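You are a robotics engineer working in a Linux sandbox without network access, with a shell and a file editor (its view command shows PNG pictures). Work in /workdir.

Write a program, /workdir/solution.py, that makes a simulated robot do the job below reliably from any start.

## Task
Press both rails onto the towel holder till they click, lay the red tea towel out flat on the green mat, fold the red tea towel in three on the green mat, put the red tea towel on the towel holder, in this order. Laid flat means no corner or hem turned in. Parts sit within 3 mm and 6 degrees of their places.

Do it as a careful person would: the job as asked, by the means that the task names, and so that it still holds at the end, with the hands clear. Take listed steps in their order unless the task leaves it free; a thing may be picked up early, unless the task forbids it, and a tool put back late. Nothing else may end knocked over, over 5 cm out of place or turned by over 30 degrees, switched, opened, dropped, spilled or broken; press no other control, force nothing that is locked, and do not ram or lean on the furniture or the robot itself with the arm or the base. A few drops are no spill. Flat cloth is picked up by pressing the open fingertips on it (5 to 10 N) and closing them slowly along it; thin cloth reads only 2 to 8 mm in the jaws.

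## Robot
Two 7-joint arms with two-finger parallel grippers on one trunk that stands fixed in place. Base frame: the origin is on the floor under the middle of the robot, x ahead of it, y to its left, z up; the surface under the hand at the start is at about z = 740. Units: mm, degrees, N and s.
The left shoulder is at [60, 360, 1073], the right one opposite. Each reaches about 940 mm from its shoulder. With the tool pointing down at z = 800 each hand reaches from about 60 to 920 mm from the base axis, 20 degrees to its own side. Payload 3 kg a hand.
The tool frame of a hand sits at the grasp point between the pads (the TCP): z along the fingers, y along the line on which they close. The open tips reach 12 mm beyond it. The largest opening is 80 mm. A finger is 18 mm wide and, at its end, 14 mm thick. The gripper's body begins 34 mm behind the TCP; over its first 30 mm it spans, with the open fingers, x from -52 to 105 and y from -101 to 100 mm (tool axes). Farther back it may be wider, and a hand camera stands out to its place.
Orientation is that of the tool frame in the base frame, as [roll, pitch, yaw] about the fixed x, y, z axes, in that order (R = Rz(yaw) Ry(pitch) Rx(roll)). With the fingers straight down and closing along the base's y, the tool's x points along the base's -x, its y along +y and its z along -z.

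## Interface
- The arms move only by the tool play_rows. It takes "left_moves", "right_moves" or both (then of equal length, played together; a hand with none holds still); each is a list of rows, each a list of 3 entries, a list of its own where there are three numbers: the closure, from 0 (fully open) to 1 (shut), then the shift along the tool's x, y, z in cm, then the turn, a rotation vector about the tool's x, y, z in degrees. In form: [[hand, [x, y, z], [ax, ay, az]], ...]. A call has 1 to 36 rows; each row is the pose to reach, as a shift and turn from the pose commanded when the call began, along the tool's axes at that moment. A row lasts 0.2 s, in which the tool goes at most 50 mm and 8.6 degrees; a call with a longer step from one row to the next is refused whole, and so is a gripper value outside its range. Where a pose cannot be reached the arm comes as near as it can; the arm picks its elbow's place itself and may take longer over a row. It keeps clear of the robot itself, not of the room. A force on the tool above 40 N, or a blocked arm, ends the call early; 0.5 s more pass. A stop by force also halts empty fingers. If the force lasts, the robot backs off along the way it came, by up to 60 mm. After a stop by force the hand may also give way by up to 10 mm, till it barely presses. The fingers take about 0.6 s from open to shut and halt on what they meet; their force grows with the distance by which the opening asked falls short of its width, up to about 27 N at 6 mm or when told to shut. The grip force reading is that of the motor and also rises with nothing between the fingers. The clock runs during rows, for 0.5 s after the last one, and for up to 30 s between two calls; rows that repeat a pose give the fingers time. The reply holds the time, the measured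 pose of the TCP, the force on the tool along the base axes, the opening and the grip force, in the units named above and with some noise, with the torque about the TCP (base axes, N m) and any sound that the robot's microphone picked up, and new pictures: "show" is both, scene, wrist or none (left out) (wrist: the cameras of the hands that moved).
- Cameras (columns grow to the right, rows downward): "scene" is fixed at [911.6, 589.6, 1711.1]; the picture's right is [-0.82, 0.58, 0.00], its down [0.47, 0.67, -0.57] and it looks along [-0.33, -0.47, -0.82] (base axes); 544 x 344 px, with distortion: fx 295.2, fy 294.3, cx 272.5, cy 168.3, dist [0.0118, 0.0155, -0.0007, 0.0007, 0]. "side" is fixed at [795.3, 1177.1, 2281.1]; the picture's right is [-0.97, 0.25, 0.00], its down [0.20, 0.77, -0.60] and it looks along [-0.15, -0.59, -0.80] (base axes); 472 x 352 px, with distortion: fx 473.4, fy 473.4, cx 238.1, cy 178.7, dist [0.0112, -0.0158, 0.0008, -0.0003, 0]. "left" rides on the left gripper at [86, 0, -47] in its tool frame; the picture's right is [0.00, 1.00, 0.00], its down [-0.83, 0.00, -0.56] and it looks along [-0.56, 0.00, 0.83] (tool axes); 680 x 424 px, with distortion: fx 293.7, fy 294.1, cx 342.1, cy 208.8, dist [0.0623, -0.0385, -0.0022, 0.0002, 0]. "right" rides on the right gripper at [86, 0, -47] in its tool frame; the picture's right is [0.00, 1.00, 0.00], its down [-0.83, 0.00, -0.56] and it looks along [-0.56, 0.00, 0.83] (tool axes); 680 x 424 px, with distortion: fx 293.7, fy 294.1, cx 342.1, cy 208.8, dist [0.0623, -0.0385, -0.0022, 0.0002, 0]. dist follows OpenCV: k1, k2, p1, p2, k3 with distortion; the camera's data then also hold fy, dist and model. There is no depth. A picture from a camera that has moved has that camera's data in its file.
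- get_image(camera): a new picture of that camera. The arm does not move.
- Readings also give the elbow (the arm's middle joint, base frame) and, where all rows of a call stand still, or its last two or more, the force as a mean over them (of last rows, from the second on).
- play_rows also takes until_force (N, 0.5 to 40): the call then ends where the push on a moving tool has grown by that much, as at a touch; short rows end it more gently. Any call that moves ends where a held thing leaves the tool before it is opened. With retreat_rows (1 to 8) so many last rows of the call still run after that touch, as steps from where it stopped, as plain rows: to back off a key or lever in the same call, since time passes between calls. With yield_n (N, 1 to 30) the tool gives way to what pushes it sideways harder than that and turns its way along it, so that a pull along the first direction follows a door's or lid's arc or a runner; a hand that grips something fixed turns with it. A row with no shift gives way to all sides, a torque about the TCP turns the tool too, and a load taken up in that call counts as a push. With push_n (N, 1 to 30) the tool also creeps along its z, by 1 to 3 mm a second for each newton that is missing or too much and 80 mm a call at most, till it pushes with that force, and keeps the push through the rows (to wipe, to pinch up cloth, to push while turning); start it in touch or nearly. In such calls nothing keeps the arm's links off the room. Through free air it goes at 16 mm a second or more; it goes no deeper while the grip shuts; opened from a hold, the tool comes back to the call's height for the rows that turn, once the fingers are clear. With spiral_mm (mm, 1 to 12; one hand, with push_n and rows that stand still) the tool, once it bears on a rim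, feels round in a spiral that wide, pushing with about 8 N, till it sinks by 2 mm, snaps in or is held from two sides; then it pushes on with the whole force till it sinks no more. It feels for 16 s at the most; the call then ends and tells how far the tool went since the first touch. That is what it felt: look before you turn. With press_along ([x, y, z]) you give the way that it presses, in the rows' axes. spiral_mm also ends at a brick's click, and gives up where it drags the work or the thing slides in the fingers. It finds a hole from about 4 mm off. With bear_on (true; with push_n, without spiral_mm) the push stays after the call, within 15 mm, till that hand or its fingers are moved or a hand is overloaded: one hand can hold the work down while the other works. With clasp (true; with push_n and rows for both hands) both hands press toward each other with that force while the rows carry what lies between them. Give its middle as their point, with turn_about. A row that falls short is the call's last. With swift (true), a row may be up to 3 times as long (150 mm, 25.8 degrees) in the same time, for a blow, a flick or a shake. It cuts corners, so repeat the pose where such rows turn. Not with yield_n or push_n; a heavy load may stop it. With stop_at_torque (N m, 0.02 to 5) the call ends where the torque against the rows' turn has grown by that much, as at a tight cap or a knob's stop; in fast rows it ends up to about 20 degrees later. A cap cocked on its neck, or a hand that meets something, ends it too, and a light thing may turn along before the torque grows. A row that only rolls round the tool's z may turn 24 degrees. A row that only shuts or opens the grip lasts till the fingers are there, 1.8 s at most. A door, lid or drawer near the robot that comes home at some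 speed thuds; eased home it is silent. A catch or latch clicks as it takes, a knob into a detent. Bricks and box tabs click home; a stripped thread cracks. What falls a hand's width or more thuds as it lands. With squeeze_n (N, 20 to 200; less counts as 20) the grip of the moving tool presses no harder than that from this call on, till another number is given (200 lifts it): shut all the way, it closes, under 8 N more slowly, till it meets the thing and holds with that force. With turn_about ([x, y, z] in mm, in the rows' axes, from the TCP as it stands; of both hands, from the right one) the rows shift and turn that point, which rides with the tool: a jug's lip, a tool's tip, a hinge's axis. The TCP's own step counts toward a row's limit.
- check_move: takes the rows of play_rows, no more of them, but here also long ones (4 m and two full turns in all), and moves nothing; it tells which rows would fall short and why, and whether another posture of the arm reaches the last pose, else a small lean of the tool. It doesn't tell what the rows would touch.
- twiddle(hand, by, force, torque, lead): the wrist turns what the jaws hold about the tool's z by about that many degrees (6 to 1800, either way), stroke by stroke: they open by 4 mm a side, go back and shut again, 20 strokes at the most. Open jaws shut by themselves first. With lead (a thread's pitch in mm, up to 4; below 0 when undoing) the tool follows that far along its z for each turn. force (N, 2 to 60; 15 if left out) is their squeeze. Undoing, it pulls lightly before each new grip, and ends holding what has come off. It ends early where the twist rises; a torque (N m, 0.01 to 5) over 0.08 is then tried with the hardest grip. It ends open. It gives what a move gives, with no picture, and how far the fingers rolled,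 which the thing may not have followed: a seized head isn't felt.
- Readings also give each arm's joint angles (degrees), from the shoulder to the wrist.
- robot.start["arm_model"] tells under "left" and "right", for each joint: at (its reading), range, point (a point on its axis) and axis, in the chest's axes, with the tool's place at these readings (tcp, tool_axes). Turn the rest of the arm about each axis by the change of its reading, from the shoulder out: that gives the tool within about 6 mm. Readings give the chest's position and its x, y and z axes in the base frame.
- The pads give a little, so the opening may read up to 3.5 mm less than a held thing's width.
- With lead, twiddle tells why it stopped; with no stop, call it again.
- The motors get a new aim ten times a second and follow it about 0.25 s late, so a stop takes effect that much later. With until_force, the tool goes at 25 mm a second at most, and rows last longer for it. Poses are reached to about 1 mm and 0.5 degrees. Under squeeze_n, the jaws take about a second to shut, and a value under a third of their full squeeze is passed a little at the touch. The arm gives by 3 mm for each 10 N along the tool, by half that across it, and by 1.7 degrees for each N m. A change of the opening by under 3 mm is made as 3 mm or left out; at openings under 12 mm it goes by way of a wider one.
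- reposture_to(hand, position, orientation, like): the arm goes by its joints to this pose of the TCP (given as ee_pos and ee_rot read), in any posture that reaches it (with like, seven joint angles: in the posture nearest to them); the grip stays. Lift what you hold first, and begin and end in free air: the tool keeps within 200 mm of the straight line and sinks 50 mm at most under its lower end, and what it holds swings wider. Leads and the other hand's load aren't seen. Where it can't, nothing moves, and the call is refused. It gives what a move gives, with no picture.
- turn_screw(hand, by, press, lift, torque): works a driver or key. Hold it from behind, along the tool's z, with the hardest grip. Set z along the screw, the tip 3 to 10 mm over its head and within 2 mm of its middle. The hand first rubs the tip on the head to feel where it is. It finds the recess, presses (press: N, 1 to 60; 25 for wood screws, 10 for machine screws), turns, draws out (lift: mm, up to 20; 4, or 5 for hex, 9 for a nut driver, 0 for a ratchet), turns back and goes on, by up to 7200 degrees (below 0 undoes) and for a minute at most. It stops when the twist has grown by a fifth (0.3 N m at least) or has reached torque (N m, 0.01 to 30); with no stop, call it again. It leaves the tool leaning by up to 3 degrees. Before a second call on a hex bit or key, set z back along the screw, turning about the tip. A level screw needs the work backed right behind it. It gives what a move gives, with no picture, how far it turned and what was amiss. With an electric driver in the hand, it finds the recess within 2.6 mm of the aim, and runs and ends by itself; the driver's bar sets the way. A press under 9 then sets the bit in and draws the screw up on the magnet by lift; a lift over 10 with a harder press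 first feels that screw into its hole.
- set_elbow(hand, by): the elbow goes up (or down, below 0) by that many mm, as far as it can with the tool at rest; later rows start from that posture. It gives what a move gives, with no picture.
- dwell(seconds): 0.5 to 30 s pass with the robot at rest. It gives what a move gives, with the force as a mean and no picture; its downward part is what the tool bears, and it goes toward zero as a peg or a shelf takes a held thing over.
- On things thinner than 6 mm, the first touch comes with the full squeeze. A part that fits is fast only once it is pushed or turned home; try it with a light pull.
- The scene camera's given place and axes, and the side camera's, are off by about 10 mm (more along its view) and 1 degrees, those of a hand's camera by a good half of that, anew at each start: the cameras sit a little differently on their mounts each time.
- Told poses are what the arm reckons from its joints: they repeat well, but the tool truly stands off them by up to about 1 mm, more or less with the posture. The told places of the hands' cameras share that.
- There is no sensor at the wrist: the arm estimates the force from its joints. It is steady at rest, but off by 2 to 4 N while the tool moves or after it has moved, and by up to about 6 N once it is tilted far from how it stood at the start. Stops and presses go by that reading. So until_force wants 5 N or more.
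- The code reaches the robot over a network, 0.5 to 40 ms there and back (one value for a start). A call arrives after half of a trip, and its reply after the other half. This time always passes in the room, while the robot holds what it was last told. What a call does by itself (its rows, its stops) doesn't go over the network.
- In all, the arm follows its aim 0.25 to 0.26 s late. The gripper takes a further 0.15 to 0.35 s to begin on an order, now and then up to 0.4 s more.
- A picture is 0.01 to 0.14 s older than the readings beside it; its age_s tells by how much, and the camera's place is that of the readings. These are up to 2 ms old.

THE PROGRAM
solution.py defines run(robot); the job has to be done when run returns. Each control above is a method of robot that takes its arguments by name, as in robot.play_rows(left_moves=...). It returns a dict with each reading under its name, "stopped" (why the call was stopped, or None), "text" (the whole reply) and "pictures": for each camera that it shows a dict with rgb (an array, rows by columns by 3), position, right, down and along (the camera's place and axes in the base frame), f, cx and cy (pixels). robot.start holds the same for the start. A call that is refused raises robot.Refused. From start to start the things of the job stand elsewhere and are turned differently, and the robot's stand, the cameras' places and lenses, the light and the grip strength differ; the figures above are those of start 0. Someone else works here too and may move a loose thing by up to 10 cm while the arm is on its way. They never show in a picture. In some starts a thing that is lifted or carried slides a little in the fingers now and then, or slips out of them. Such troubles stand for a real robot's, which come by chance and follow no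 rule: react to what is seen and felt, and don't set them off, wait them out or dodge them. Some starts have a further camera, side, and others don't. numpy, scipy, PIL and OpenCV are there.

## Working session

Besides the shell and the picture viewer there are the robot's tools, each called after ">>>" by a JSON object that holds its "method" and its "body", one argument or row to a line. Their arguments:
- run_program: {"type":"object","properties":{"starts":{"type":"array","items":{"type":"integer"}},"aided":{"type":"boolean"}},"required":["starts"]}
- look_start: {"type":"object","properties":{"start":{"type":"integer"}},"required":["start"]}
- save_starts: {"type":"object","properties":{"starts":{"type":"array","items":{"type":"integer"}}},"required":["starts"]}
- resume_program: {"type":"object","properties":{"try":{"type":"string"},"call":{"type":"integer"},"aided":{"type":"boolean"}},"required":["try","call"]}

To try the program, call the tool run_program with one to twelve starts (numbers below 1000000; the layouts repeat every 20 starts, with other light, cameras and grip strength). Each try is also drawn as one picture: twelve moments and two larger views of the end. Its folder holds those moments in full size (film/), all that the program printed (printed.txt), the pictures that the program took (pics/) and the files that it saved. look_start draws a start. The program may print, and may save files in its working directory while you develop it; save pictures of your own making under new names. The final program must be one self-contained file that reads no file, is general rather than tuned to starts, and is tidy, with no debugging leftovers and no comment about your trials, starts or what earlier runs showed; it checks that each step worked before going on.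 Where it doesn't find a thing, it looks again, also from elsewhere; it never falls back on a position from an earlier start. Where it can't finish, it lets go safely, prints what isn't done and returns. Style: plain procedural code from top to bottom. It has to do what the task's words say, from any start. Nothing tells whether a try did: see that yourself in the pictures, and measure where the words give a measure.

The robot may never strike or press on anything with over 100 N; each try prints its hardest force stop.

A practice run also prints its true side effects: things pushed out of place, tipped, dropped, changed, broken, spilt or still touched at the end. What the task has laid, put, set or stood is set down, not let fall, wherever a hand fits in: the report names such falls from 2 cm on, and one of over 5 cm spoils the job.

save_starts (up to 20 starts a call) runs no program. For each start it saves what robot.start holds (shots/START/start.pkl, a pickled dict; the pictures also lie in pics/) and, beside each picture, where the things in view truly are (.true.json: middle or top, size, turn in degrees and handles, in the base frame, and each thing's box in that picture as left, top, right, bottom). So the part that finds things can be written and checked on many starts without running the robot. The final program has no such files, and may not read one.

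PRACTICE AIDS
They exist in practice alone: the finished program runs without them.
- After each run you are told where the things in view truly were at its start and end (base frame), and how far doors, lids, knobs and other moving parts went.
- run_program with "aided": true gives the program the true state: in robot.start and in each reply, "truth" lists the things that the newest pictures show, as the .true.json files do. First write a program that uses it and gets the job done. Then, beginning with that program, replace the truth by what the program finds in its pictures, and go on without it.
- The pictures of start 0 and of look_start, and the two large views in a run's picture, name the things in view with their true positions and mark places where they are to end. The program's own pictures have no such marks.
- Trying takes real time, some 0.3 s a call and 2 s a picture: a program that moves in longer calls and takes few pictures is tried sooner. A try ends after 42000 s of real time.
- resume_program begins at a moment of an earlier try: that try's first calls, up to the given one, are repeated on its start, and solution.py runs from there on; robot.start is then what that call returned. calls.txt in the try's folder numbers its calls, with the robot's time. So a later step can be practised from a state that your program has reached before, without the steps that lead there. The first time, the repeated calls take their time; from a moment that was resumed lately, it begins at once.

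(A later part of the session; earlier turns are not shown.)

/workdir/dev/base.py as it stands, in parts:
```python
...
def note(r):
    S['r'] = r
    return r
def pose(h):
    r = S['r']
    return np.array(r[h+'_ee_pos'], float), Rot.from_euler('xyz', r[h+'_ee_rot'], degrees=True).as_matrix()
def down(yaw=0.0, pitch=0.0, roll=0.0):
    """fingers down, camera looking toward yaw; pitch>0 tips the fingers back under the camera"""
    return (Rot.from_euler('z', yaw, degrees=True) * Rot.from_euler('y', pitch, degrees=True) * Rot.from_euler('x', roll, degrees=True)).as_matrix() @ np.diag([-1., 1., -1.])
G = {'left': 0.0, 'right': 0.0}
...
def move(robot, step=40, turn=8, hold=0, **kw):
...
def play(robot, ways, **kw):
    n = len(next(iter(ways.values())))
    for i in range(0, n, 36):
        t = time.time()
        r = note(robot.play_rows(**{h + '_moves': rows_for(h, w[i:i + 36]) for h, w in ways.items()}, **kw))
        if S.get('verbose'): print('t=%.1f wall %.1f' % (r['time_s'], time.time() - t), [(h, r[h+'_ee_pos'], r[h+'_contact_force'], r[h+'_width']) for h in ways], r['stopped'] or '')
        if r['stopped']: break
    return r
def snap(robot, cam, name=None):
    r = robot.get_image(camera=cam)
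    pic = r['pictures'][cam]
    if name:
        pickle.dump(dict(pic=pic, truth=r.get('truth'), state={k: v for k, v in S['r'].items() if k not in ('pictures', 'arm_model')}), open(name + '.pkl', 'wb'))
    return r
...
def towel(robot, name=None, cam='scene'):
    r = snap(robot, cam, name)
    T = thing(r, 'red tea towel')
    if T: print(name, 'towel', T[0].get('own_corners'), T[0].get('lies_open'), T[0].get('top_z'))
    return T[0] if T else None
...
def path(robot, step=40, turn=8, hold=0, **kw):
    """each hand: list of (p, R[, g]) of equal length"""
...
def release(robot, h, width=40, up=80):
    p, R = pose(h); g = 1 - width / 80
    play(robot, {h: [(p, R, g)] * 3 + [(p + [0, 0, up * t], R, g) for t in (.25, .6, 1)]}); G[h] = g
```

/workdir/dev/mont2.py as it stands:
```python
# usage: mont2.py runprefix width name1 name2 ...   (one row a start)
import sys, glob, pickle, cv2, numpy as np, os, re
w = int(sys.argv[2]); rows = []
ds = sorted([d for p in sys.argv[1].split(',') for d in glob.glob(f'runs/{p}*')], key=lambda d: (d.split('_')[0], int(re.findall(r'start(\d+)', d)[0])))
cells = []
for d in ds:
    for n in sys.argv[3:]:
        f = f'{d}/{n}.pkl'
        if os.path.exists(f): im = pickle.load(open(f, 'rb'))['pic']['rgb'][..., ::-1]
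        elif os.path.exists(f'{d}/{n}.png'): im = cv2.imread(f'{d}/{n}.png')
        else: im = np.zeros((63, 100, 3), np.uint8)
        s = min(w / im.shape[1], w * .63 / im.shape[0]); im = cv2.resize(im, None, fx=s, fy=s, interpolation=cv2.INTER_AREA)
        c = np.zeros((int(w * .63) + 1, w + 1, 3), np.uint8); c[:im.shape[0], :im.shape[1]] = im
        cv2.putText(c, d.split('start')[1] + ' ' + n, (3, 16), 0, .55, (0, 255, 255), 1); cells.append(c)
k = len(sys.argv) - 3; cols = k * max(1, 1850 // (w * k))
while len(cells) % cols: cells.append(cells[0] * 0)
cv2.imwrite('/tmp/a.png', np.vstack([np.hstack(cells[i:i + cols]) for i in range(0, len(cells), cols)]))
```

>>> {"method": "run_program", "body": {
  "starts": [0,1,3,6,8,11,12,14,16,17,18,19],
  "aided": true
}}

```text
start 0: the program ran to its end; ended at 61 s after 35 calls; force stops 0; side effects: none; picture: runs/007_start0/film.png
truly, at the start (base frame, mm): towel holder middle [476.0, -335.0, 754.0], turned 130.0 degrees; side rail middle [453.0, -307.0, 778.0], turned 130.0 degrees; side rail middle [499.0, -363.0, 778.0], turned 130.0 degrees; red tea towel middle [442.0, 367.0, 762.0], its own corners [[473.0, 348.0, 741.0], [506.0, 261.0, 742.0], [362.0, 409.0, 741.0], [508.0, 469.0, 742.0]], 21% lying open; green mat top [470.0, -5.0, 740.0], turned -90.0 degrees; towel holder top [476.0, -335.0, 754.0], turned 130.0 degrees
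truly, at the end (base frame, mm): towel holder middle [478.0, -401.0, 754.0], turned 131.0 degrees; side rail middle [413.0, -325.0, 779.0], turned 130.0 degrees; side rail middle [546.0, -477.0, 786.0], turned 132.0 degrees; red tea towel middle [442.0, 367.0, 762.0], its own corners [[473.0, 348.0, 741.0], [506.0, 261.0, 742.0], [362.0, 409.0, 741.0], [508.0, 469.0, 742.0]], 21% lying open; green mat top [470.0, -5.0, 740.0], turned -90.0 degrees; towel holder top [478.0, -401.0, 754.0], turned 131.0 degrees
   12.4 [452.8, -307.1, 792.6] [-1.6, -0.4, -1.0] 18.2  []
   14.3 [411.3, -258.5, 812.8] [-0.8, 1.1, -1.5] 18.2  []
   16.3 [411.4, -257.6, 792.7] [-1.8, -0.9, -1.6] 18.2 stopped in row 6 (right hand): the force on the tool changed by as much as was asked; the  []
   33.4 [413.1, -256.7, 791.7] [-8.3, 5.3, 5.2] 18.2  []
   40.2 [498.6, -362.7, 792.9] [-1.2, 0.6, -0.2] 18.2  []
   42.1 [540.7, -411.9, 813.1] [-1.5, -0.1, -0.8] 18.2  []
   43.4 [540.9, -411.9, 806.9] [-2.0, 0.7, 0.3] 18.2 stopped in row 4 (right hand): the force on the tool changed by as much as was asked; the  []
   48.4 [541.0, -413.1, 800.0] [-1.6, 0.5, -1.8] 18.2 stopped in row 5 (right hand): it sank and bears again, or is held from two sides; the com []
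[([474.0, -336.0, 754.0], 128.0), ([412.0, -257.0, 778.0], 128.0), ([537.0, -416.0, 786.0], 129.0)]
   56.8 [411.7, -291.3, 793.1] [-1.7, 4.0, -0.5] 18.2  []
   58.1 [411.3, -327.1, 794.0] [-1.9, 7.0, 0.4] 18.2  []

start 1: the program ran to its end; ended at 48 s after 35 calls; force stops 0; side effects: none; picture: runs/007_start1/film.png
truly, at the start (base frame, mm): towel holder middle [644.0, -203.0, 754.0], turned -129.0 degrees; side rail middle [621.0, -231.0, 778.0], turned -129.0 degrees; side rail middle [666.0, -175.0, 778.0], turned -129.0 degrees; red tea towel middle [497.0, 426.0, 763.0], its own corners [[532.0, 392.0, 741.0], [559.0, 303.0, 766.0], [416.0, 449.0, 741.0], [535.0, 562.0, 741.0]], 25% lying open; green mat top [620.0, 45.0, 740.0], turned -90.0 degrees; towel holder top [644.0, -203.0, 754.0], turned -129.0 degrees
truly, at the end (base frame, mm): towel holder middle [645.0, -273.0, 754.0], turned -129.0 degrees; side rail middle [582.0, -350.0, 778.0], turned -129.0 degrees; side rail middle [708.0, -195.0, 778.0], turned -129.0 degrees; red tea towel middle [497.0, 426.0, 763.0], its own corners [[532.0, 392.0, 741.0], [559.0, 303.0, 766.0], [416.0, 449.0, 741.0], [535.0, 562.0, 741.0]], 25% lying open; green mat top [620.0, 45.0, 740.0], turned -90.0 degrees; towel holder top [645.0, -273.0, 754.0], turned -129.0 degrees
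   12.2 [666.8, -175.3, 793.1] [0.7, 0.4, 1.1] 18.0  []
   13.9 [707.1, -123.7, 812.4] [0.6, -0.9, 0.0] 18.0  []
   15.2 [707.2, -124.4, 806.4] [0.8, -1.2, 1.9] 18.0 stopped in row 4 (right hand): the force on the tool changed by as much as was asked; the  []
   18.4 [706.9, -125.5, 793.0] [-0.2, -0.2, 2.6] 18.0 stopped in row 5 (right hand): it sank and bears again, or is held from two sides; the com []
   25.0 [621.2, -231.1, 792.8] [1.3, -0.6, 0.4] 18.0  []
   26.9 [580.8, -281.2, 813.1] [1.5, 0.0, -0.7] 18.0  []
   28.8 [580.7, -281.2, 794.0] [2.3, -1.3, 0.5] 18.0 stopped in row 6 (right hand): the force on the tool changed by as much as was asked; the  []
   36.0 [577.3, -282.4, 792.7] [1.6, 0.2, 0.5] 18.0 stopped in row 5 (right hand): it sank and bears again, or is held from two sides; the com []
[([641.0, -205.0, 754.0], -129.0), ([577.0, -282.0, 778.0], -129.0), ([704.0, -128.0, 778.0], -129.0)]
   44.6 [707.1, -155.7, 792.6] [1.3, 3.6, 1.0] 18.0  []
   45.9 [708.3, -195.5, 792.8] [1.4, 3.1, -0.1] 18.0  []

start 3: the program ran to its end; ended at 51 s after 35 calls; force stops 0; side effects: none; picture: runs/007_start3/film.png
truly, at the start (base frame, mm): towel holder middle [451.0, -245.0, 754.0], turned -96.0 degrees; side rail middle [448.0, -280.0, 778.0], turned -96.0 degrees; side rail middle [455.0, -209.0, 778.0], turned -96.0 degrees; red tea towel middle [369.0, 459.0, 761.0], its own corners [[396.0, 440.0, 741.0], [440.0, 370.0, 763.0], [303.0, 479.0, 786.0], [434.0, 582.0, 741.0]], 22% lying open; green mat top [470.0, 45.0, 740.0], turned -90.0 degrees
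truly, at the end (base frame, mm): towel holder middle [451.0, -245.0, 754.0], turned -96.0 degrees; side rail middle [440.0, -344.0, 778.0], turned -96.0 degrees; side rail middle [453.0, -202.0, 763.0], turned 82.0 degrees; red tea towel middle [369.0, 459.0, 761.0], its own corners [[396.0, 440.0, 741.0], [440.0, 370.0, 763.0], [303.0, 479.0, 786.0], [434.0, 582.0, 741.0]], 22% lying open; green mat top [470.0, 45.0, 740.0], turned -90.0 degrees; towel holder top [451.0, -245.0, 754.0], turned -96.0 degrees
   12.5 [455.1, -209.6, 792.7] [0.2, -0.5, -0.4] 18.0  []
   14.0 [460.8, -146.8, 813.8] [-0.3, -1.4, -0.7] 0.0 stopped in row 6 (right hand): the held thing left the tool; the commanded pose is now the []
   15.8 [461.4, -144.7, 789.4] [0.4, -0.6, 0.5] 0.0  []
   25.4 [460.7, -140.5, 766.3] [-1.0, -1.1, 4.4] 0.0 stopped in row 5 (right hand): it sank and bears again, or is held from two sides; the com []
   32.0 [447.5, -280.4, 792.5] [0.5, -1.1, -0.1] 18.0  []
   34.0 [439.7, -345.7, 813.5] [0.9, 0.4, -0.9] 18.0  []
   35.3 [440.1, -345.5, 806.4] [0.4, -0.1, -0.6] 18.0 stopped in row 4 (right hand): the force on the tool changed by as much as was asked; the  []
   39.0 [440.2, -344.3, 792.4] [1.2, 0.1, 0.5] 18.0 stopped in row 5 (right hand): it sank and bears again, or is held from two sides; the com []
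[([451.0, -245.0, 754.0], -96.0), ([440.0, -344.0, 778.0], -96.0), ([453.0, -202.0, 763.0], 82.0)]
   47.6 [461.5, -179.4, 793.0] [1.0, 0.7, -0.1] 0.0  []
   49.0 [461.3, -215.3, 793.1] [0.3, -0.4, 0.4] 0.0  []

start 6: the program ran to its end; ended at 49 s after 35 calls; force stops 0; side effects: none; picture: runs/007_start6/film.png
truly, at the start (base frame, mm): towel holder middle [619.0, -375.0, 754.0], turned 7.0 degrees; side rail middle [654.0, -371.0, 778.0], turned 7.0 degrees; side rail middle [583.0, -379.0, 778.0], turned 7.0 degrees; red tea towel middle [620.0, 274.0, 760.0], its own corners [[651.0, 249.0, 741.0], [679.0, 159.0, 764.0], [536.0, 316.0, 742.0], [695.0, 393.0, 741.0]], 23% lying open; green mat top [620.0, -105.0, 740.0], turned -90.0 degrees; towel holder top [619.0, -375.0, 754.0], turned 7.0 degrees
truly, at the end (base frame, mm): towel holder middle [618.0, -450.0, 754.0], turned 7.0 degrees; side rail middle [717.0, -438.0, 778.0], turned 7.0 degrees; side rail middle [519.0, -462.0, 778.0], turned 7.0 degrees; red tea towel middle [620.0, 274.0, 760.0], its own corners [[651.0, 249.0, 741.0], [679.0, 159.0, 764.0], [536.0, 316.0, 742.0], [695.0, 393.0, 741.0]], 23% lying open; green mat top [620.0, -105.0, 740.0], turned -90.0 degrees; towel holder top [618.0, -450.0, 754.0], turned 7.0 degrees
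   12.4 [582.6, -379.7, 792.8] [0.2, -0.3, -1.5] 18.0  []
   14.3 [519.5, -387.2, 812.9] [1.2, -0.7, -2.2] 18.0  []
   16.2 [518.9, -387.0, 794.2] [-0.9, 0.8, 2.0] 18.0 stopped in row 6 (right hand): the force on the tool changed by as much as was asked; the  []
   23.2 [518.3, -390.3, 792.8] [-3.0, 0.7, -2.1] 18.0 stopped in row 5 (right hand): it sank and bears again, or is held from two sides; the com []
   29.1 [654.9, -371.1, 792.3] [1.0, -0.3, -0.6] 18.0  []
   31.0 [719.5, -361.9, 813.3] [0.0, -0.2, -2.7] 18.0  []
   32.5 [720.0, -362.3, 806.0] [1.4, -0.5, -1.4] 18.0 stopped in row 4 (right hand): the force on the tool changed by as much as was asked; the  []
   37.5 [716.6, -363.6, 792.1] [0.6, -0.2, -0.4] 18.0 stopped in row 5 (right hand): it sank and bears again, or is held from two sides; the com []
[([618.0, -378.0, 754.0], 7.0), ([717.0, -366.0, 778.0], 7.0), ([519.0, -391.0, 778.0], 7.0)]
   46.0 [518.8, -421.3, 793.0] [-1.3, 3.1, -0.3] 18.0  []
   47.4 [518.2, -458.2, 793.1] [-1.1, 0.6, -2.0] 18.0  []

start 8: the program ran to its end; ended at 47 s after 35 calls; force stops 0; side effects: none; picture: runs/007_start8/film.png
truly, at the start (base frame, mm): towel holder middle [601.0, -382.0, 754.0], turned 84.0 degrees; side rail middle [605.0, -346.0, 778.0], turned 84.0 degrees; side rail middle [598.0, -418.0, 778.0], turned 84.0 degrees; red tea towel middle [568.0, 256.0, 762.0], its own corners [[596.0, 231.0, 741.0], [625.0, 151.0, 771.0], [448.0, 332.0, 742.0], [634.0, 378.0, 747.0]], 24% lying open; green mat top [620.0, -105.0, 740.0], turned -90.0 degrees; towel holder top [601.0, -382.0, 754.0], turned 84.0 degrees
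truly, at the end (base frame, mm): towel holder middle [599.0, -453.0, 754.0], turned 84.0 degrees; side rail middle [610.0, -354.0, 779.0], turned 84.0 degrees; side rail middle [588.0, -552.0, 778.0], turned 84.0 degrees; red tea towel middle [568.0, 256.0, 762.0], its own corners [[596.0, 231.0, 741.0], [625.0, 151.0, 771.0], [448.0, 332.0, 742.0], [634.0, 378.0, 747.0]], 24% lying open; green mat top [620.0, -105.0, 740.0], turned -90.0 degrees; towel holder top [599.0, -453.0, 754.0], turned 84.0 degrees
   12.4 [604.6, -346.1, 793.0] [0.6, 0.1, 1.3] 18.2  []
   14.3 [611.6, -281.7, 812.6] [-0.1, -1.6, 1.1] 18.2  []
   16.2 [611.6, -281.8, 794.1] [0.6, -0.1, 0.8] 18.2 stopped in row 6 (right hand): the force on the tool changed by as much as was asked; the  []
   19.6 [611.2, -281.7, 793.0] [0.6, -0.1, 1.5] 18.2 stopped in row 5 (right hand): it sank and bears again, or is held from two sides; the com []
   25.9 [596.5, -418.6, 793.3] [-0.6, -0.5, 0.9] 18.2  []
   27.7 [591.0, -482.0, 812.7] [0.4, -0.5, 0.5] 18.2  []
   29.0 [590.5, -482.6, 806.9] [0.4, -0.2, 0.5] 18.2 stopped in row 4 (right hand): the force on the tool changed by as much as was asked; the  []
   34.9 [589.8, -481.3, 793.2] [-0.2, 0.0, 0.2] 18.2 stopped in row 5 (right hand): it sank and bears again, or is held from two sides; the com []
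[([600.0, -382.0, 754.0], 84.0), ([610.0, -283.0, 778.0], 84.0), ([590.0, -482.0, 778.0], 84.0)]
   43.5 [610.2, -313.4, 792.5] [1.0, 3.0, 1.4] 18.2  []
   44.8 [611.9, -353.3, 794.3] [-0.2, 2.9, 1.0] 18.2  []

start 11: the program ran to its end; ended at 55 s after 35 calls; force stops 0; side effects: none; picture: runs/007_start11/film.png
truly, at the start (base frame, mm): towel holder middle [456.0, -450.0, 754.0], turned -21.0 degrees; side rail middle [490.0, -463.0, 778.0], turned -21.0 degrees; side rail middle [423.0, -436.0, 778.0], turned -21.0 degrees; red tea towel middle [384.0, 328.0, 763.0], its own corners [[424.0, 312.0, 741.0], [460.0, 227.0, 767.0], [327.0, 335.0, 741.0], [441.0, 447.0, 758.0]], 24% lying open; green mat top [470.0, -105.0, 740.0], turned -90.0 degrees; towel holder top [456.0, -450.0, 754.0], turned -21.0 degrees
truly, at the end (base frame, mm): towel holder middle [454.0, -521.0, 754.0], turned -21.0 degrees; side rail middle [548.0, -557.0, 778.0], turned -21.0 degrees; side rail middle [361.0, -486.0, 778.0], turned -21.0 degrees; red tea towel middle [384.0, 328.0, 763.0], its own corners [[424.0, 312.0, 741.0], [460.0, 227.0, 767.0], [327.0, 335.0, 741.0], [441.0, 447.0, 758.0]], 24% lying open; green mat top [470.0, -105.0, 740.0], turned -90.0 degrees; towel holder top [454.0, -521.0, 754.0], turned -21.0 degrees
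   12.5 [422.4, -436.6, 793.0] [-1.0, -0.4, -0.9] 18.1  []
   14.4 [361.4, -413.6, 812.5] [0.2, 2.4, -1.4] 18.1  []
   15.9 [362.0, -414.7, 803.7] [-0.8, 1.0, -3.6] 18.1 stopped in row 5 (right hand): the force on the tool changed by as much as was asked; the  []
   22.7 [362.6, -415.2, 792.7] [-1.5, 1.7, -4.6] 18.1 stopped in row 5 (right hand): it sank and bears again, or is held from two sides; the com []
   28.8 [489.4, -462.7, 792.8] [-0.2, 0.3, -0.1] 18.1  []
   30.8 [550.5, -486.5, 813.3] [-0.6, 0.2, -2.1] 18.1  []
   32.2 [550.3, -486.4, 805.2] [-1.1, 0.4, -1.5] 18.1 stopped in row 5 (right hand): the force on the tool changed by as much as was asked; the  []
   41.5 [546.3, -487.5, 792.5] [0.4, 2.1, -0.1] 18.1 stopped in row 5 (right hand): it sank and bears again, or is held from two sides; the com []
[([453.0, -452.0, 754.0], -21.0), ([546.0, -488.0, 778.0], -21.0), ([360.0, -416.0, 778.0], -21.0)]
   50.6 [362.2, -448.9, 793.3] [-0.4, 3.8, -1.0] 18.1  []
   51.9 [361.4, -483.2, 793.2] [0.6, 6.7, -0.1] 18.1  []

start 12: the program ran to its end; ended at 60 s after 35 calls; force stops 0; side effects: none; picture: runs/007_start12/film.png
truly, at the start (base frame, mm): towel holder middle [562.0, -341.0, 754.0], turned 146.0 degrees; side rail middle [532.0, -321.0, 778.0], turned 146.0 degrees; side rail middle [592.0, -361.0, 778.0], turned 146.0 degrees; red tea towel middle [402.0, 374.0, 758.0], its own corners [[442.0, 362.0, 741.0], [509.0, 282.0, 762.0], [331.0, 378.0, 741.0], [458.0, 480.0, 750.0]], 26% lying open; green mat top [470.0, 45.0, 740.0], turned -90.0 degrees; towel holder top [562.0, -341.0, 754.0], turned 146.0 degrees
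truly, at the end (base frame, mm): towel holder middle [565.0, -405.0, 754.0], turned 147.0 degrees; side rail middle [481.0, -350.0, 779.0], turned 147.0 degrees; side rail middle [648.0, -460.0, 779.0], turned 147.0 degrees; red tea towel middle [402.0, 374.0, 758.0], its own corners [[442.0, 362.0, 741.0], [509.0, 282.0, 762.0], [331.0, 378.0, 741.0], [458.0, 480.0, 750.0]], 26% lying open; green mat top [470.0, 45.0, 740.0], turned -90.0 degrees; towel holder top [565.0, -405.0, 754.0], turned 147.0 degrees
   12.1 [531.6, -320.7, 792.2] [-2.0, -0.3, -0.6] 18.0  []
   14.0 [478.3, -284.7, 812.6] [-1.8, -1.4, 0.2] 18.0  []
   16.1 [479.0, -284.9, 793.3] [-0.9, -1.6, 4.4] 18.0 stopped in row 6 (right hand): the force on the tool changed by as much as was asked; the  []
   23.2 [478.9, -287.9, 792.2] [0.8, -0.4, 0.7] 18.0 stopped in row 5 (right hand): it sank and bears again, or is held from two sides; the com []
   29.9 [592.0, -361.3, 793.7] [-1.5, -1.9, 2.8] 18.0  []
   31.6 [645.8, -397.7, 812.2] [-0.8, -1.2, -2.6] 18.0  []
   33.0 [646.2, -397.5, 806.0] [-0.3, -1.1, -1.1] 18.0 stopped in row 4 (right hand): the force on the tool changed by as much as was asked; the  []
   46.7 [638.4, -404.5, 794.6] [8.2, 0.1, 5.4] 18.0  []
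[([560.0, -343.0, 754.0], 142.0), ([482.0, -281.0, 778.0], 142.0), ([639.0, -404.0, 779.0], 142.0)]
   56.0 [478.9, -318.4, 794.2] [0.0, 3.6, 0.4] 18.0  []
   57.3 [478.5, -354.4, 794.0] [1.4, 5.4, 1.1] 18.0  []

start 14: the program ran to its end; ended at 55 s after 35 calls; force stops 0; side effects: none; picture: runs/007_start14/film.png
truly, at the start (base frame, mm): towel holder middle [693.0, -396.0, 754.0], turned -107.0 degrees; side rail middle [682.0, -431.0, 778.0], turned -107.0 degrees; side rail middle [703.0, -362.0, 778.0], turned -107.0 degrees; red tea towel middle [539.0, 270.0, 762.0], its own corners [[579.0, 259.0, 742.0], [608.0, 164.0, 769.0], [431.0, 311.0, 743.0], [599.0, 388.0, 751.0]], 24% lying open; green mat top [620.0, -105.0, 740.0], turned -90.0 degrees; towel holder top [693.0, -396.0, 754.0], turned -107.0 degrees
truly, at the end (base frame, mm): towel holder middle [689.0, -464.0, 754.0], turned -107.0 degrees; side rail middle [659.0, -559.0, 779.0], turned -107.0 degrees; side rail middle [719.0, -368.0, 778.0], turned -107.0 degrees; red tea towel middle [539.0, 270.0, 762.0], its own corners [[579.0, 259.0, 742.0], [608.0, 164.0, 769.0], [431.0, 311.0, 743.0], [599.0, 388.0, 751.0]], 24% lying open; green mat top [620.0, -105.0, 740.0], turned -90.0 degrees; towel holder top [689.0, -464.0, 754.0], turned -107.0 degrees
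   12.2 [703.3, -361.5, 793.5] [1.2, -1.7, 1.4] 18.0  []
   14.0 [722.5, -298.8, 812.6] [0.7, -1.3, 0.1] 18.0  []
   15.3 [722.7, -299.2, 807.1] [0.6, -1.0, 0.4] 18.0 stopped in row 4 (right hand): the force on the tool changed by as much as was asked; the  []
   18.2 [722.4, -300.1, 793.4] [0.7, -1.4, 1.3] 18.0 stopped in row 5 (right hand): it sank and bears again, or is held from two sides; the com []
   24.7 [682.4, -431.0, 792.8] [0.6, -0.4, 1.6] 18.0  []
   26.6 [663.4, -492.0, 813.3] [0.5, -0.7, 0.6] 18.0  []
   28.6 [663.8, -492.2, 794.1] [0.6, 0.1, 2.4] 18.0 stopped in row 6 (right hand): the force on the tool changed by as much as was asked; the  []
   41.7 [656.6, -487.2, 793.7] [-0.3, -2.0, 9.1] 18.0  []
[([687.0, -392.0, 754.0], -108.0), ([656.0, -487.0, 779.0], -108.0), ([718.0, -297.0, 778.0], -108.0)]
   51.5 [722.1, -332.1, 793.4] [2.4, 4.9, 3.3] 18.0  []
   52.9 [723.1, -369.8, 793.4] [1.7, 3.8, 3.6] 18.0  []

start 16: the program ran to its end; ended at 52 s after 35 calls; force stops 0; side effects: none; picture: runs/007_start16/film.png
truly, at the start (base frame, mm): towel holder middle [446.0, -514.0, 754.0], turned 88.0 degrees; side rail middle [447.0, -478.0, 778.0], turned 88.0 degrees; side rail middle [444.0, -550.0, 778.0], turned 88.0 degrees; red tea towel middle [418.0, 273.0, 763.0], its own corners [[450.0, 255.0, 741.0], [496.0, 181.0, 767.0], [302.0, 305.0, 743.0], [464.0, 405.0, 754.0]], 23% lying open; green mat top [470.0, -105.0, 740.0], turned -90.0 degrees; towel holder top [446.0, -514.0, 754.0], turned 88.0 degrees
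truly, at the end (base frame, mm): towel holder middle [432.0, -582.0, 754.0], turned 88.0 degrees; side rail middle [436.0, -482.0, 778.0], turned 88.0 degrees; side rail middle [428.0, -682.0, 778.0], turned 88.0 degrees; red tea towel middle [418.0, 273.0, 763.0], its own corners [[450.0, 255.0, 741.0], [496.0, 181.0, 767.0], [302.0, 305.0, 743.0], [464.0, 405.0, 754.0]], 23% lying open; green mat top [470.0, -105.0, 740.0], turned -90.0 degrees; towel holder top [432.0, -582.0, 754.0], turned 88.0 degrees
   13.1 [447.6, -478.0, 792.8] [-0.3, 0.6, 0.3] 18.0  []
   15.0 [449.2, -413.1, 813.0] [-0.3, -1.9, 1.2] 18.0  []
   16.3 [449.3, -413.2, 806.0] [0.2, -1.3, 1.2] 18.0 stopped in row 4 (right hand): the force on the tool changed by as much as was asked; the  []
   19.0 [449.2, -414.1, 792.7] [0.7, 1.4, 1.3] 18.0 stopped in row 5 (right hand): it sank and bears again, or is held from two sides; the com []
   25.5 [444.8, -550.6, 792.8] [-0.1, -1.7, 0.2] 18.0  []
   27.5 [442.5, -615.0, 813.2] [0.1, 2.7, -0.3] 18.0  []
   29.3 [442.2, -614.4, 792.8] [-2.0, -1.3, -1.9] 18.0 stopped in row 6 (right hand): the force on the tool changed by as much as was asked; the  []
   38.6 [432.3, -611.1, 792.6] [3.3, -8.8, 5.8] 18.0  []
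[([434.0, -511.0, 754.0], 89.0), ([436.0, -411.0, 778.0], 89.0), ([432.0, -611.0, 778.0], 89.0)]
   47.8 [448.9, -447.2, 793.9] [-1.2, 7.4, 6.8] 18.0  []
   49.1 [449.9, -482.9, 793.7] [0.1, 6.7, 4.6] 18.0  []

start 17: the program ran to its end; ended at 47 s after 35 calls; force stops 0; side effects: none; picture: runs/007_start17/film.png
truly, at the start (base frame, mm): towel holder middle [548.0, -468.0, 754.0], turned -172.0 degrees; side rail middle [513.0, -473.0, 778.0], turned -172.0 degrees; side rail middle [584.0, -463.0, 778.0], turned -172.0 degrees; red tea towel middle [437.0, 305.0, 759.0], its own corners [[476.0, 298.0, 741.0], [526.0, 206.0, 760.0], [348.0, 406.0, 741.0], [501.0, 380.0, 749.0]], 27% lying open; green mat top [470.0, -105.0, 740.0], turned -90.0 degrees; towel holder top [548.0, -468.0, 754.0], turned -172.0 degrees
truly, at the end (base frame, mm): towel holder middle [547.0, -539.0, 754.0], turned -172.0 degrees; side rail middle [448.0, -553.0, 778.0], turned -172.0 degrees; side rail middle [646.0, -525.0, 778.0], turned -172.0 degrees; red tea towel middle [437.0, 305.0, 759.0], its own corners [[476.0, 298.0, 741.0], [526.0, 206.0, 760.0], [348.0, 406.0, 741.0], [501.0, 380.0, 749.0]], 27% lying open; green mat top [470.0, -105.0, 740.0], turned -90.0 degrees; towel holder top [547.0, -539.0, 754.0], turned -172.0 degrees
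   12.2 [512.3, -472.9, 792.8] [-0.6, 0.4, -0.4] 17.9  []
   14.1 [447.7, -482.2, 813.1] [0.3, -0.7, -0.8] 17.9  []
   15.4 [448.7, -482.5, 805.7] [-0.9, 0.7, -0.5] 17.9 stopped in row 4 (right hand): the force on the tool changed by as much as was asked; the  []
   23.1 [447.9, -481.7, 792.7] [-1.5, 0.4, 0.2] 17.9 stopped in row 5 (right hand): it sank and bears again, or is held from two sides; the com []
   29.0 [584.0, -463.2, 793.0] [0.9, -0.1, 0.1] 17.9  []
   30.9 [647.5, -453.9, 813.4] [-1.9, -0.5, -1.1] 17.9  []
   32.2 [647.4, -454.0, 806.0] [-0.8, -0.6, 0.0] 17.9 stopped in row 4 (right hand): the force on the tool changed by as much as was asked; the  []
   35.2 [646.1, -453.4, 792.6] [0.9, 1.0, 0.6] 17.9 stopped in row 5 (right hand): it sank and bears again, or is held from two sides; the com []
[([547.0, -468.0, 754.0], -172.0), ([448.0, -482.0, 778.0], -172.0), ([647.0, -454.0, 778.0], -172.0)]
   43.6 [447.7, -515.4, 792.6] [-1.2, 4.0, 0.3] 17.9  []
   44.9 [447.4, -553.0, 792.6] [-0.6, 3.8, 0.1] 17.9  []

start 18: the program ran to its end; ended at 50 s after 35 calls; force stops 0; side effects: none; picture: runs/007_start18/film.png
truly, at the start (base frame, mm): towel holder middle [449.0, -380.0, 754.0], turned -29.0 degrees; side rail middle [481.0, -398.0, 778.0], turned -29.0 degrees; side rail middle [418.0, -363.0, 778.0], turned -29.0 degrees; red tea towel middle [305.0, 309.0, 763.0], its own corners [[337.0, 285.0, 741.0], [379.0, 213.0, 784.0], [225.0, 312.0, 743.0], [327.0, 470.0, 745.0]], 23% lying open; green mat top [420.0, -55.0, 740.0], turned -90.0 degrees; towel holder top [449.0, -380.0, 754.0], turned -29.0 degrees
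truly, at the end (base frame, mm): towel holder middle [446.0, -452.0, 754.0], turned -29.0 degrees; side rail middle [534.0, -500.0, 778.0], turned -29.0 degrees; side rail middle [359.0, -404.0, 779.0], turned -29.0 degrees; red tea towel middle [305.0, 309.0, 763.0], its own corners [[337.0, 285.0, 741.0], [379.0, 213.0, 784.0], [225.0, 312.0, 743.0], [327.0, 470.0, 745.0]], 23% lying open; green mat top [420.0, -55.0, 740.0], turned -90.0 degrees; towel holder top [446.0, -452.0, 754.0], turned -29.0 degrees
   12.5 [416.7, -362.5, 793.7] [0.4, 0.7, 1.7] 18.1  []
   14.3 [360.6, -330.6, 812.5] [-0.7, 2.3, 0.1] 18.1  []
   15.5 [360.9, -331.6, 806.7] [0.3, 1.7, 0.5] 18.1 stopped in row 3 (right hand): the force on the tool changed by as much as was asked; the  []
   18.9 [361.2, -331.5, 793.7] [-1.8, 1.6, 2.8] 18.1 stopped in row 5 (right hand): it sank and bears again, or is held from two sides; the com []
   25.2 [480.4, -397.4, 792.9] [-0.4, 0.2, 2.2] 18.1  []
   27.1 [538.1, -429.0, 813.1] [-0.6, 1.0, -0.7] 18.1  []
   28.5 [536.7, -428.7, 805.8] [0.3, 1.5, -0.5] 18.1 stopped in row 4 (right hand): the force on the tool changed by as much as was asked; the  []
   37.6 [532.9, -428.8, 792.7] [-0.8, -0.4, -0.5] 18.1 stopped in row 5 (right hand): it sank and bears again, or is held from two sides; the com []
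[([445.0, -381.0, 754.0], -29.0), ([533.0, -429.0, 778.0], -29.0), ([358.0, -332.0, 778.0], -29.0)]
   46.3 [361.2, -365.0, 794.0] [-0.4, 6.8, 1.7] 18.1  []
   47.6 [360.1, -401.4, 793.7] [-0.1, 2.7, 3.3] 18.1  []

start 19: the program ran to its end; ended at 82 s after 35 calls; force stops 0; side effects: none; picture: runs/007_start19/film.png
truly, at the start (base frame, mm): towel holder middle [687.0, -463.0, 754.0], turned -62.0 degrees; side rail middle [704.0, -495.0, 778.0], turned -62.0 degrees; side rail middle [670.0, -432.0, 778.0], turned -62.0 degrees; red tea towel middle [553.0, 328.0, 761.0], its own corners [[588.0, 309.0, 741.0], [636.0, 234.0, 742.0], [432.0, 404.0, 743.0], [603.0, 430.0, 752.0]], 25% lying open; green mat top [570.0, -55.0, 740.0], turned -90.0 degrees; towel holder top [687.0, -463.0, 754.0], turned -62.0 degrees
truly, at the end (base frame, mm): towel holder middle [688.0, -468.0, 754.0], turned -58.0 degrees; side rail middle [740.0, -549.0, 786.0], turned -61.0 degrees; side rail middle [617.0, -310.0, 749.0], turned 112.0 degrees; red tea towel middle [553.0, 328.0, 761.0], its own corners [[588.0, 309.0, 741.0], [636.0, 234.0, 742.0], [432.0, 404.0, 743.0], [603.0, 430.0, 752.0]], 25% lying open; green mat top [570.0, -55.0, 740.0], turned -90.0 degrees; towel holder top [688.0, -468.0, 754.0], turned -58.0 degrees
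   17.1 [670.3, -431.1, 792.9] [-1.1, -1.4, 1.6] 17.9  []
   19.0 [639.9, -373.4, 813.6] [0.2, -0.3, 2.2] 0.0 stopped in row 7 (right hand): the held thing left the tool; the commanded pose is now the []
   20.8 [639.6, -374.5, 789.7] [0.9, -1.7, 2.5] 0.0  []
   39.3 [634.4, -371.4, 766.0] [0.9, -6.0, 13.1] 0.0  []
   46.7 [703.5, -495.3, 792.8] [0.9, -0.5, 2.7] 17.9  []
   48.7 [734.4, -552.6, 812.8] [0.8, -0.3, 2.9] 17.9  []
   50.1 [735.1, -552.4, 805.6] [1.9, -2.2, 1.8] 17.9 stopped in row 5 (right hand): the force on the tool changed by as much as was asked; the  []
   67.3 [733.5, -553.4, 798.2] [6.8, -7.6, 9.4] 17.9  []
[([688.0, -468.0, 754.0], -58.0), ([740.0, -549.0, 786.0], -61.0), ([617.0, -310.0, 749.0], 112.0)]
   78.3 [639.5, -408.5, 792.8] [2.4, -1.3, 3.9] 0.0  []
   79.7 [639.5, -444.6, 793.5] [-0.3, -0.4, 1.3] 0.0  []
```

```bash
cd /workdir; for s in 1 16 17 0; do grep -v -E 'joint|chest|elbow|ee_rot|torque' runs/007_start$s/text.txt; echo; echo ---; done; python3 dev/mont2.py 007_start3,007_start19,007_start16,007_start14 460 r0 r2 r41 r6
```

```text
time_s: 18.4
left_ee_pos: [684.4, 282.9, 956.7]
left_contact_force: [3.1, 0.6, 0.3]
left_mean force: [2.31, 0.47, 0.33]
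left_width: 80.1
left_grip_force: 0.1
right_ee_pos: [706.9, -125.5, 793.0]
right_contact_force: [-0.2, -0.2, 2.6]
right_mean force: [-1.73, -1.58, 10.78]
right_width: 18.0
right_grip_force: 35.2
the right tool went since the first touch: [-0.5, -0.6, -12.5]
heard: snap
stopped in row 5 (right hand): it sank and bears again, or is held from two sides; the commanded pose is now the measured one

---
time_s: 19.0
left_ee_pos: [535.0, 131.7, 956.8]
left_contact_force: [1.0, -1.2, 0.6]
left_mean force: [0.81, -1.88, -0.4]
left_width: 80.0
left_grip_force: 0.1
right_ee_pos: [449.2, -414.1, 792.7]
right_contact_force: [0.7, 1.4, 1.3]
right_mean force: [-1.74, -0.88, 9.93]
right_width: 18.0
right_grip_force: 28.9
the right tool went since the first touch: [-0.4, -0.7, -13.4]
heard: snap
stopped in row 5 (right hand): it sank and bears again, or is held from two sides; the commanded pose is now the measured one

---
time_s: 23.1
left_ee_pos: [535.1, 132.2, 956.8]
left_contact_force: [1.5, -1.1, -0.3]
left_mean force: [1.36, -1.44, -0.59]
left_width: 80.0
left_grip_force: 0.0
right_ee_pos: [447.9, -481.7, 792.7]
right_contact_force: [-1.5, 0.4, 0.2]
right_mean force: [-1.59, 0.73, 6.54]
right_width: 17.9
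right_grip_force: 36.4
the right tool went since the first touch: [-0.8, 0.4, -1.1]
heard: snap
stopped in row 5 (right hand): it sank and bears again, or is held from two sides; the commanded pose is now the measured one

---
time_s: 33.4
left_ee_pos: [533.8, 233.2, 956.0]
left_contact_force: [5.0, 1.5, 2.0]
left_mean force: [4.5, 1.36, 1.87]
left_width: 79.9
left_grip_force: 0.0
right_ee_pos: [413.1, -256.7, 791.7]
right_contact_force: [-8.3, 5.3, 5.2]
right_mean force: [-1.97, 0.39, 7.55]
right_width: 18.2
right_grip_force: 27.2
the right tool went since the first touch: [1.5, 1.1, -1.0]

---
```

View /tmp/a.png

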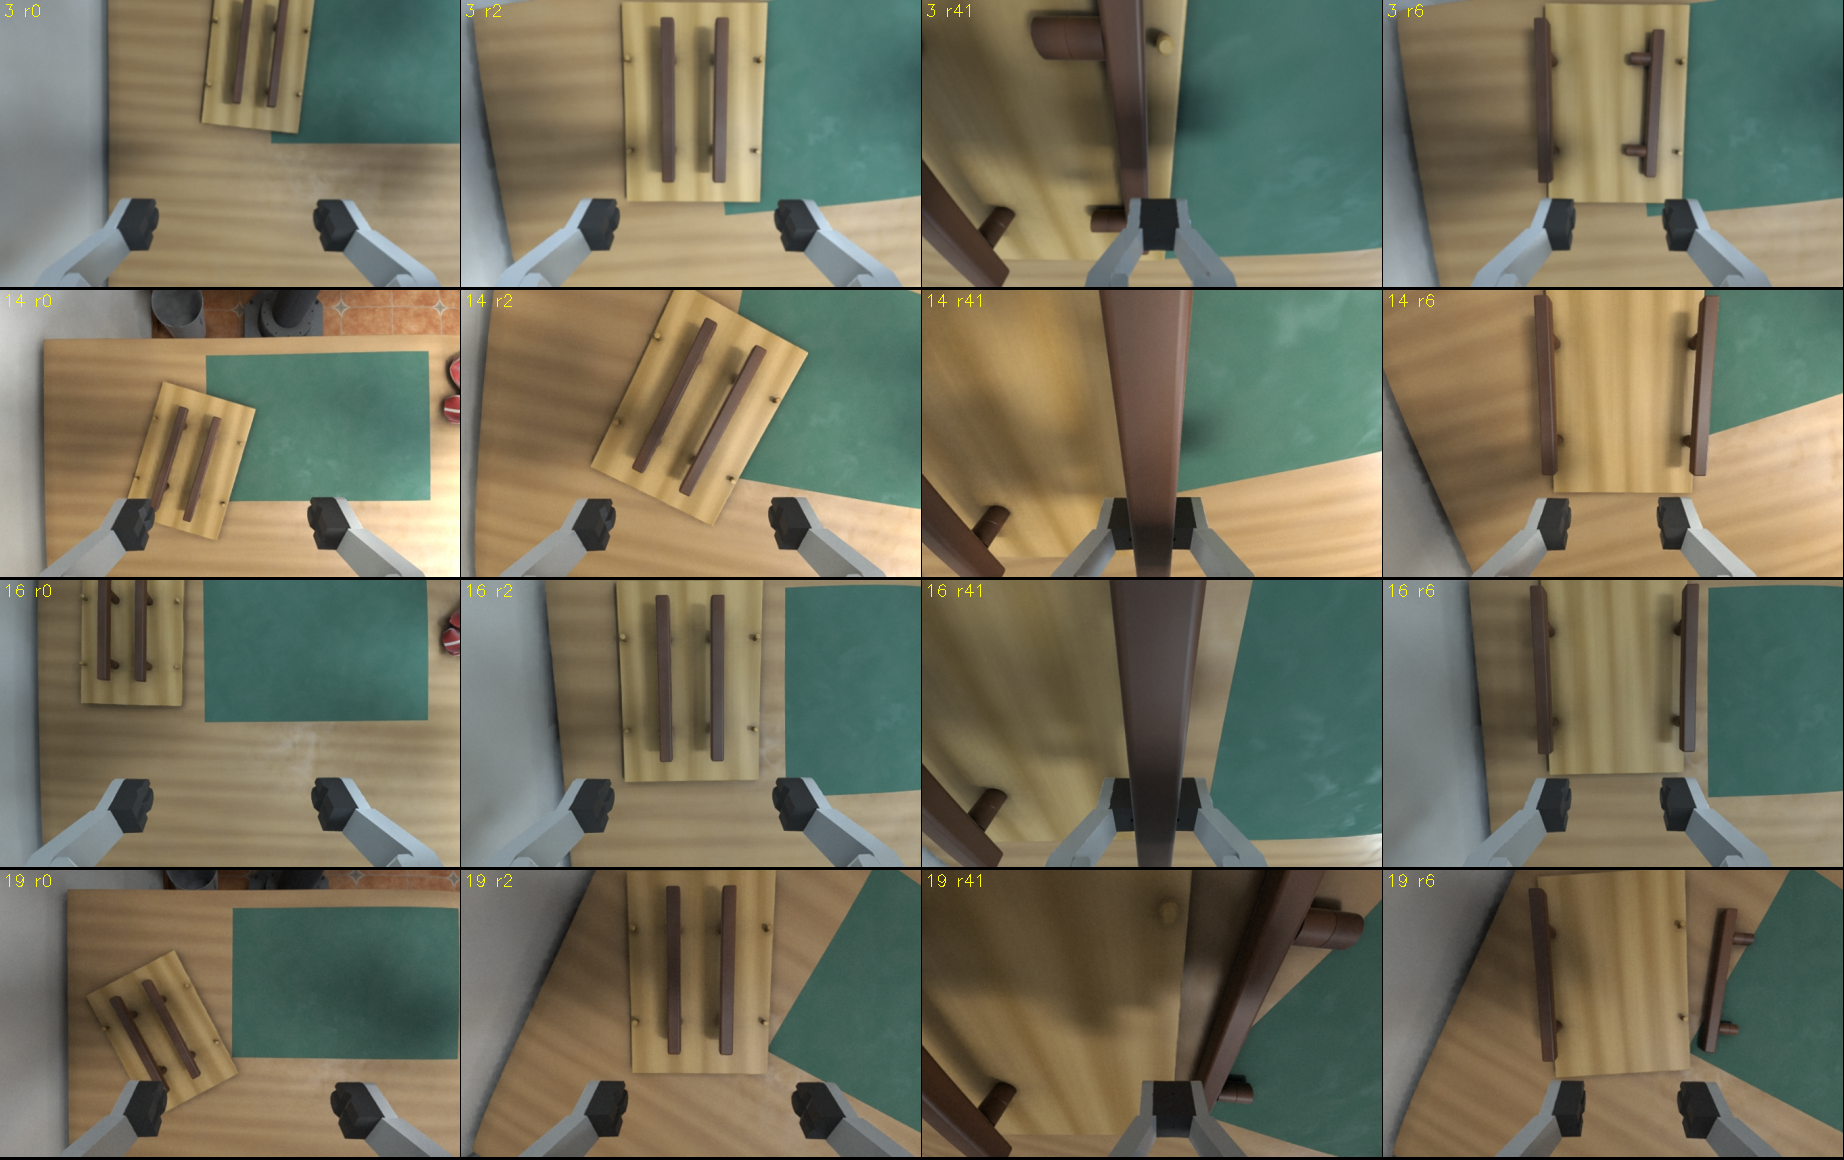

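```bash
cd /workdir; cat >> dev/base.py <<'EOF'
def qpinch(robot, h, xy, R, width, n=5, z=752.0, push=None, tail=3):
    g = 1 - width / 80; P = lambda z: np.array([xy[0], xy[1], z])
    r = path(robot, **{h: [(P(800), R, g), (P(770), R, g), (P(758), R, g), (P(z), R, g)]}, step=48)
    f0 = r[h + '_contact_force'][2]; z0 = r[h + '_ee_pos'][2]; t = r['time_s']
    p, R = pose(h)
    way = [(p + [0, 0, .3 * (-1) ** i], R, g + (1 - g) * min(1, (i + 1) / n)) for i in range(n + tail)]
    r = play(robot, {h: way}, **({'push_n': push} if push else {})); G[h] = 1
    return 'F %.1f z %.1f -> F %.1f z %.1f w %.1f (%.1f s)' % (f0, z0, r[h + '_contact_force'][2], r[h + '_ee_pos'][2], r[h + '_width'], r['time_s'] - t)
EOF
cat dev/base.py > solution.py; cat >> solution.py <<'EOF'
def run(robot):
    import os
    note(robot.start)
    v = int(os.path.basename(os.getcwd())[:3]) % 3
    T = towel(robot, None, 'left'); C = np.array(T['own_corners'])[:, :2]
    hem = C[2][0]; ys = C[2][1]
    move(robot, left=([hem, ys - 60, 830], down(0), .4), step=48)
    tests = [[('along', 45, 10, 5, None), ('along', 55, 10, 6, None), ('along', 38, 10, 5, None), ('along', 45, 10, 5, 8), ('along', 45, 10, 1, None)],
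             [('across', 45, 30, 5, 0), ('across', 55, 40, 6, 0), ('across', 45, 30, 5, 3), ('across', 35, 22, 5, 3), ('across', 55, 40, 6, 3)],
             [('across', 45, 55, 5, 0), ('across', 60, 30, 6, 2), ('across', 45, 20, 5, 2), ('across', 45, 40, 5, -1), ('across', 70, 55, 8, 1)]][v]
    for k, t in enumerate(tests):
        y = ys - 45 - 55 * k
        if t[0] == 'along':
            R = down(0); s = qpinch(robot, 'left', [hem - t[2], y], R, t[1], t[3], push=t[4])
        else:
            R = Rot.from_euler('y', t[4], degrees=True).as_matrix() @ down(-90); s = qpinch(robot, 'left', [hem - t[2] + t[1] / 2, y], R, t[1], t[3])
        snap(robot, 'left', 'p%d' % k)
        p, R = pose('left')
        r = move(robot, left=(p + [0, 0, 40], R), step=20); snap(robot, 'left', 'q%d' % k)
        print(t, s, 'lifted', r['left_width'], r['stopped'])
        move(robot, left=(p + [0, 0, 3], R), step=20)
        release(robot, 'left', 45, 60); snap(robot, 'left', 'r%d' % k)
EOF
```

```text
(no output)
```

>>> {"method": "resume_program", "body": {
  "try": "006_start7",
  "call": 37,
  "aided": true
}}

```text
start 7: the program ran to its end; ended at 154 s after 42 calls; force stops 0; side effects: none; picture: runs/008_start7/film.png
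truly, at the start (base frame, mm): towel holder middle [583.0, -304.0, 754.0], turned 60.0 degrees; side rail middle [601.0, -273.0, 778.0], turned 60.0 degrees; side rail middle [565.0, -335.0, 778.0], turned 60.0 degrees; red tea towel middle [558.0, 433.0, 764.0], its own corners [[584.0, 412.0, 741.0], [638.0, 341.0, 762.0], [479.0, 461.0, 772.0], [617.0, 555.0, 743.0]], 20% lying open; green mat top [570.0, 45.0, 740.0], turned -90.0 degrees; towel holder top [583.0, -304.0, 754.0], turned 60.0 degrees
truly, at the end (base frame, mm): towel holder middle [583.0, -304.0, 754.0], turned 60.0 degrees; side rail middle [601.0, -273.0, 778.0], turned 60.0 degrees; side rail middle [565.0, -335.0, 778.0], turned 60.0 degrees; red tea towel middle [609.0, 177.0, 744.0], its own corners [[513.0, -32.0, 756.0], [718.0, 9.0, 743.0], [770.0, 365.0, 741.0], [564.0, 369.0, 772.0]], 74% lying open; green mat top [570.0, 45.0, 740.0], turned -90.0 degrees; towel holder top [583.0, -304.0, 754.0], turned 60.0 degrees
None towel [[482.0, -53.0, 748.0], [644.0, -63.0, 743.0], [688.0, 378.0, 741.0], [485.0, 356.0, 771.0]] 0.78 774.0
('across', 45, 55, 5, 0) F 2.0 z 753.9 -> F 4.2 z 754.0 w 2.4 (3.5 s) lifted 2.4 None
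('across', 60, 30, 6, 2) F 3.8 z 754.0 -> F 3.7 z 753.7 w 2.9 (3.8 s) lifted 2.9 None
('across', 45, 20, 5, 2) F 2.7 z 753.5 -> F 4.4 z 753.4 w 2.9 (3.3 s) lifted 2.9 None
('across', 45, 40, 5, -1) F 7.0 z 754.8 -> F 6.1 z 754.4 w 2.6 (2.9 s) lifted 2.6 None
('across', 70, 55, 8, 1) F 7.1 z 754.3 -> F 4.6 z 754.3 w 7.7 (6.2 s) lifted 3.1 None
```

>>> {"method": "resume_program", "body": {
  "try": "006_start7",
  "call": 37,
  "aided": true
}}

```text
start 7: the program ran to its end; ended at 158 s after 42 calls; force stops 0; side effects: none; picture: runs/009_start7/film.png
truly, at the start (base frame, mm): towel holder middle [583.0, -304.0, 754.0], turned 60.0 degrees; side rail middle [601.0, -273.0, 778.0], turned 60.0 degrees; side rail middle [565.0, -335.0, 778.0], turned 60.0 degrees; red tea towel middle [558.0, 433.0, 764.0], its own corners [[584.0, 412.0, 741.0], [638.0, 341.0, 762.0], [479.0, 461.0, 772.0], [617.0, 555.0, 743.0]], 20% lying open; green mat top [570.0, 45.0, 740.0], turned -90.0 degrees; towel holder top [583.0, -304.0, 754.0], turned 60.0 degrees
truly, at the end (base frame, mm): towel holder middle [583.0, -304.0, 754.0], turned 60.0 degrees; side rail middle [601.0, -273.0, 778.0], turned 60.0 degrees; side rail middle [565.0, -335.0, 778.0], turned 60.0 degrees; red tea towel middle [573.0, 185.0, 744.0], its own corners [[535.0, -31.0, 753.0], [726.0, 48.0, 742.0], [700.0, 378.0, 741.0], [496.0, 365.0, 771.0]], 76% lying open; green mat top [570.0, 45.0, 740.0], turned -90.0 degrees; towel holder top [583.0, -304.0, 754.0], turned 60.0 degrees
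None towel [[482.0, -53.0, 748.0], [644.0, -63.0, 743.0], [688.0, 378.0, 741.0], [485.0, 356.0, 771.0]] 0.78 774.0
('along', 45, 10, 5, None) F 5.8 z 754.3 -> F 4.3 z 754.3 w 0.0 (8.4 s) lifted 0.0 None
('along', 55, 10, 6, None) F 4.6 z 754.0 -> F 4.7 z 754.0 w 2.4 (3.5 s) lifted 2.4 None
('along', 38, 10, 5, None) F 6.2 z 754.2 -> F 5.8 z 754.2 w 2.4 (7.9 s) lifted 2.4 None
('along', 45, 10, 5, 8) F 5.6 z 754.2 -> F 9.1 z 754.2 w 2.4 (2.7 s) lifted 2.4 None
('along', 45, 10, 1, None) F 3.7 z 754.3 -> F 3.9 z 754.2 w 2.4 (2.7 s) lifted 2.4 None
```

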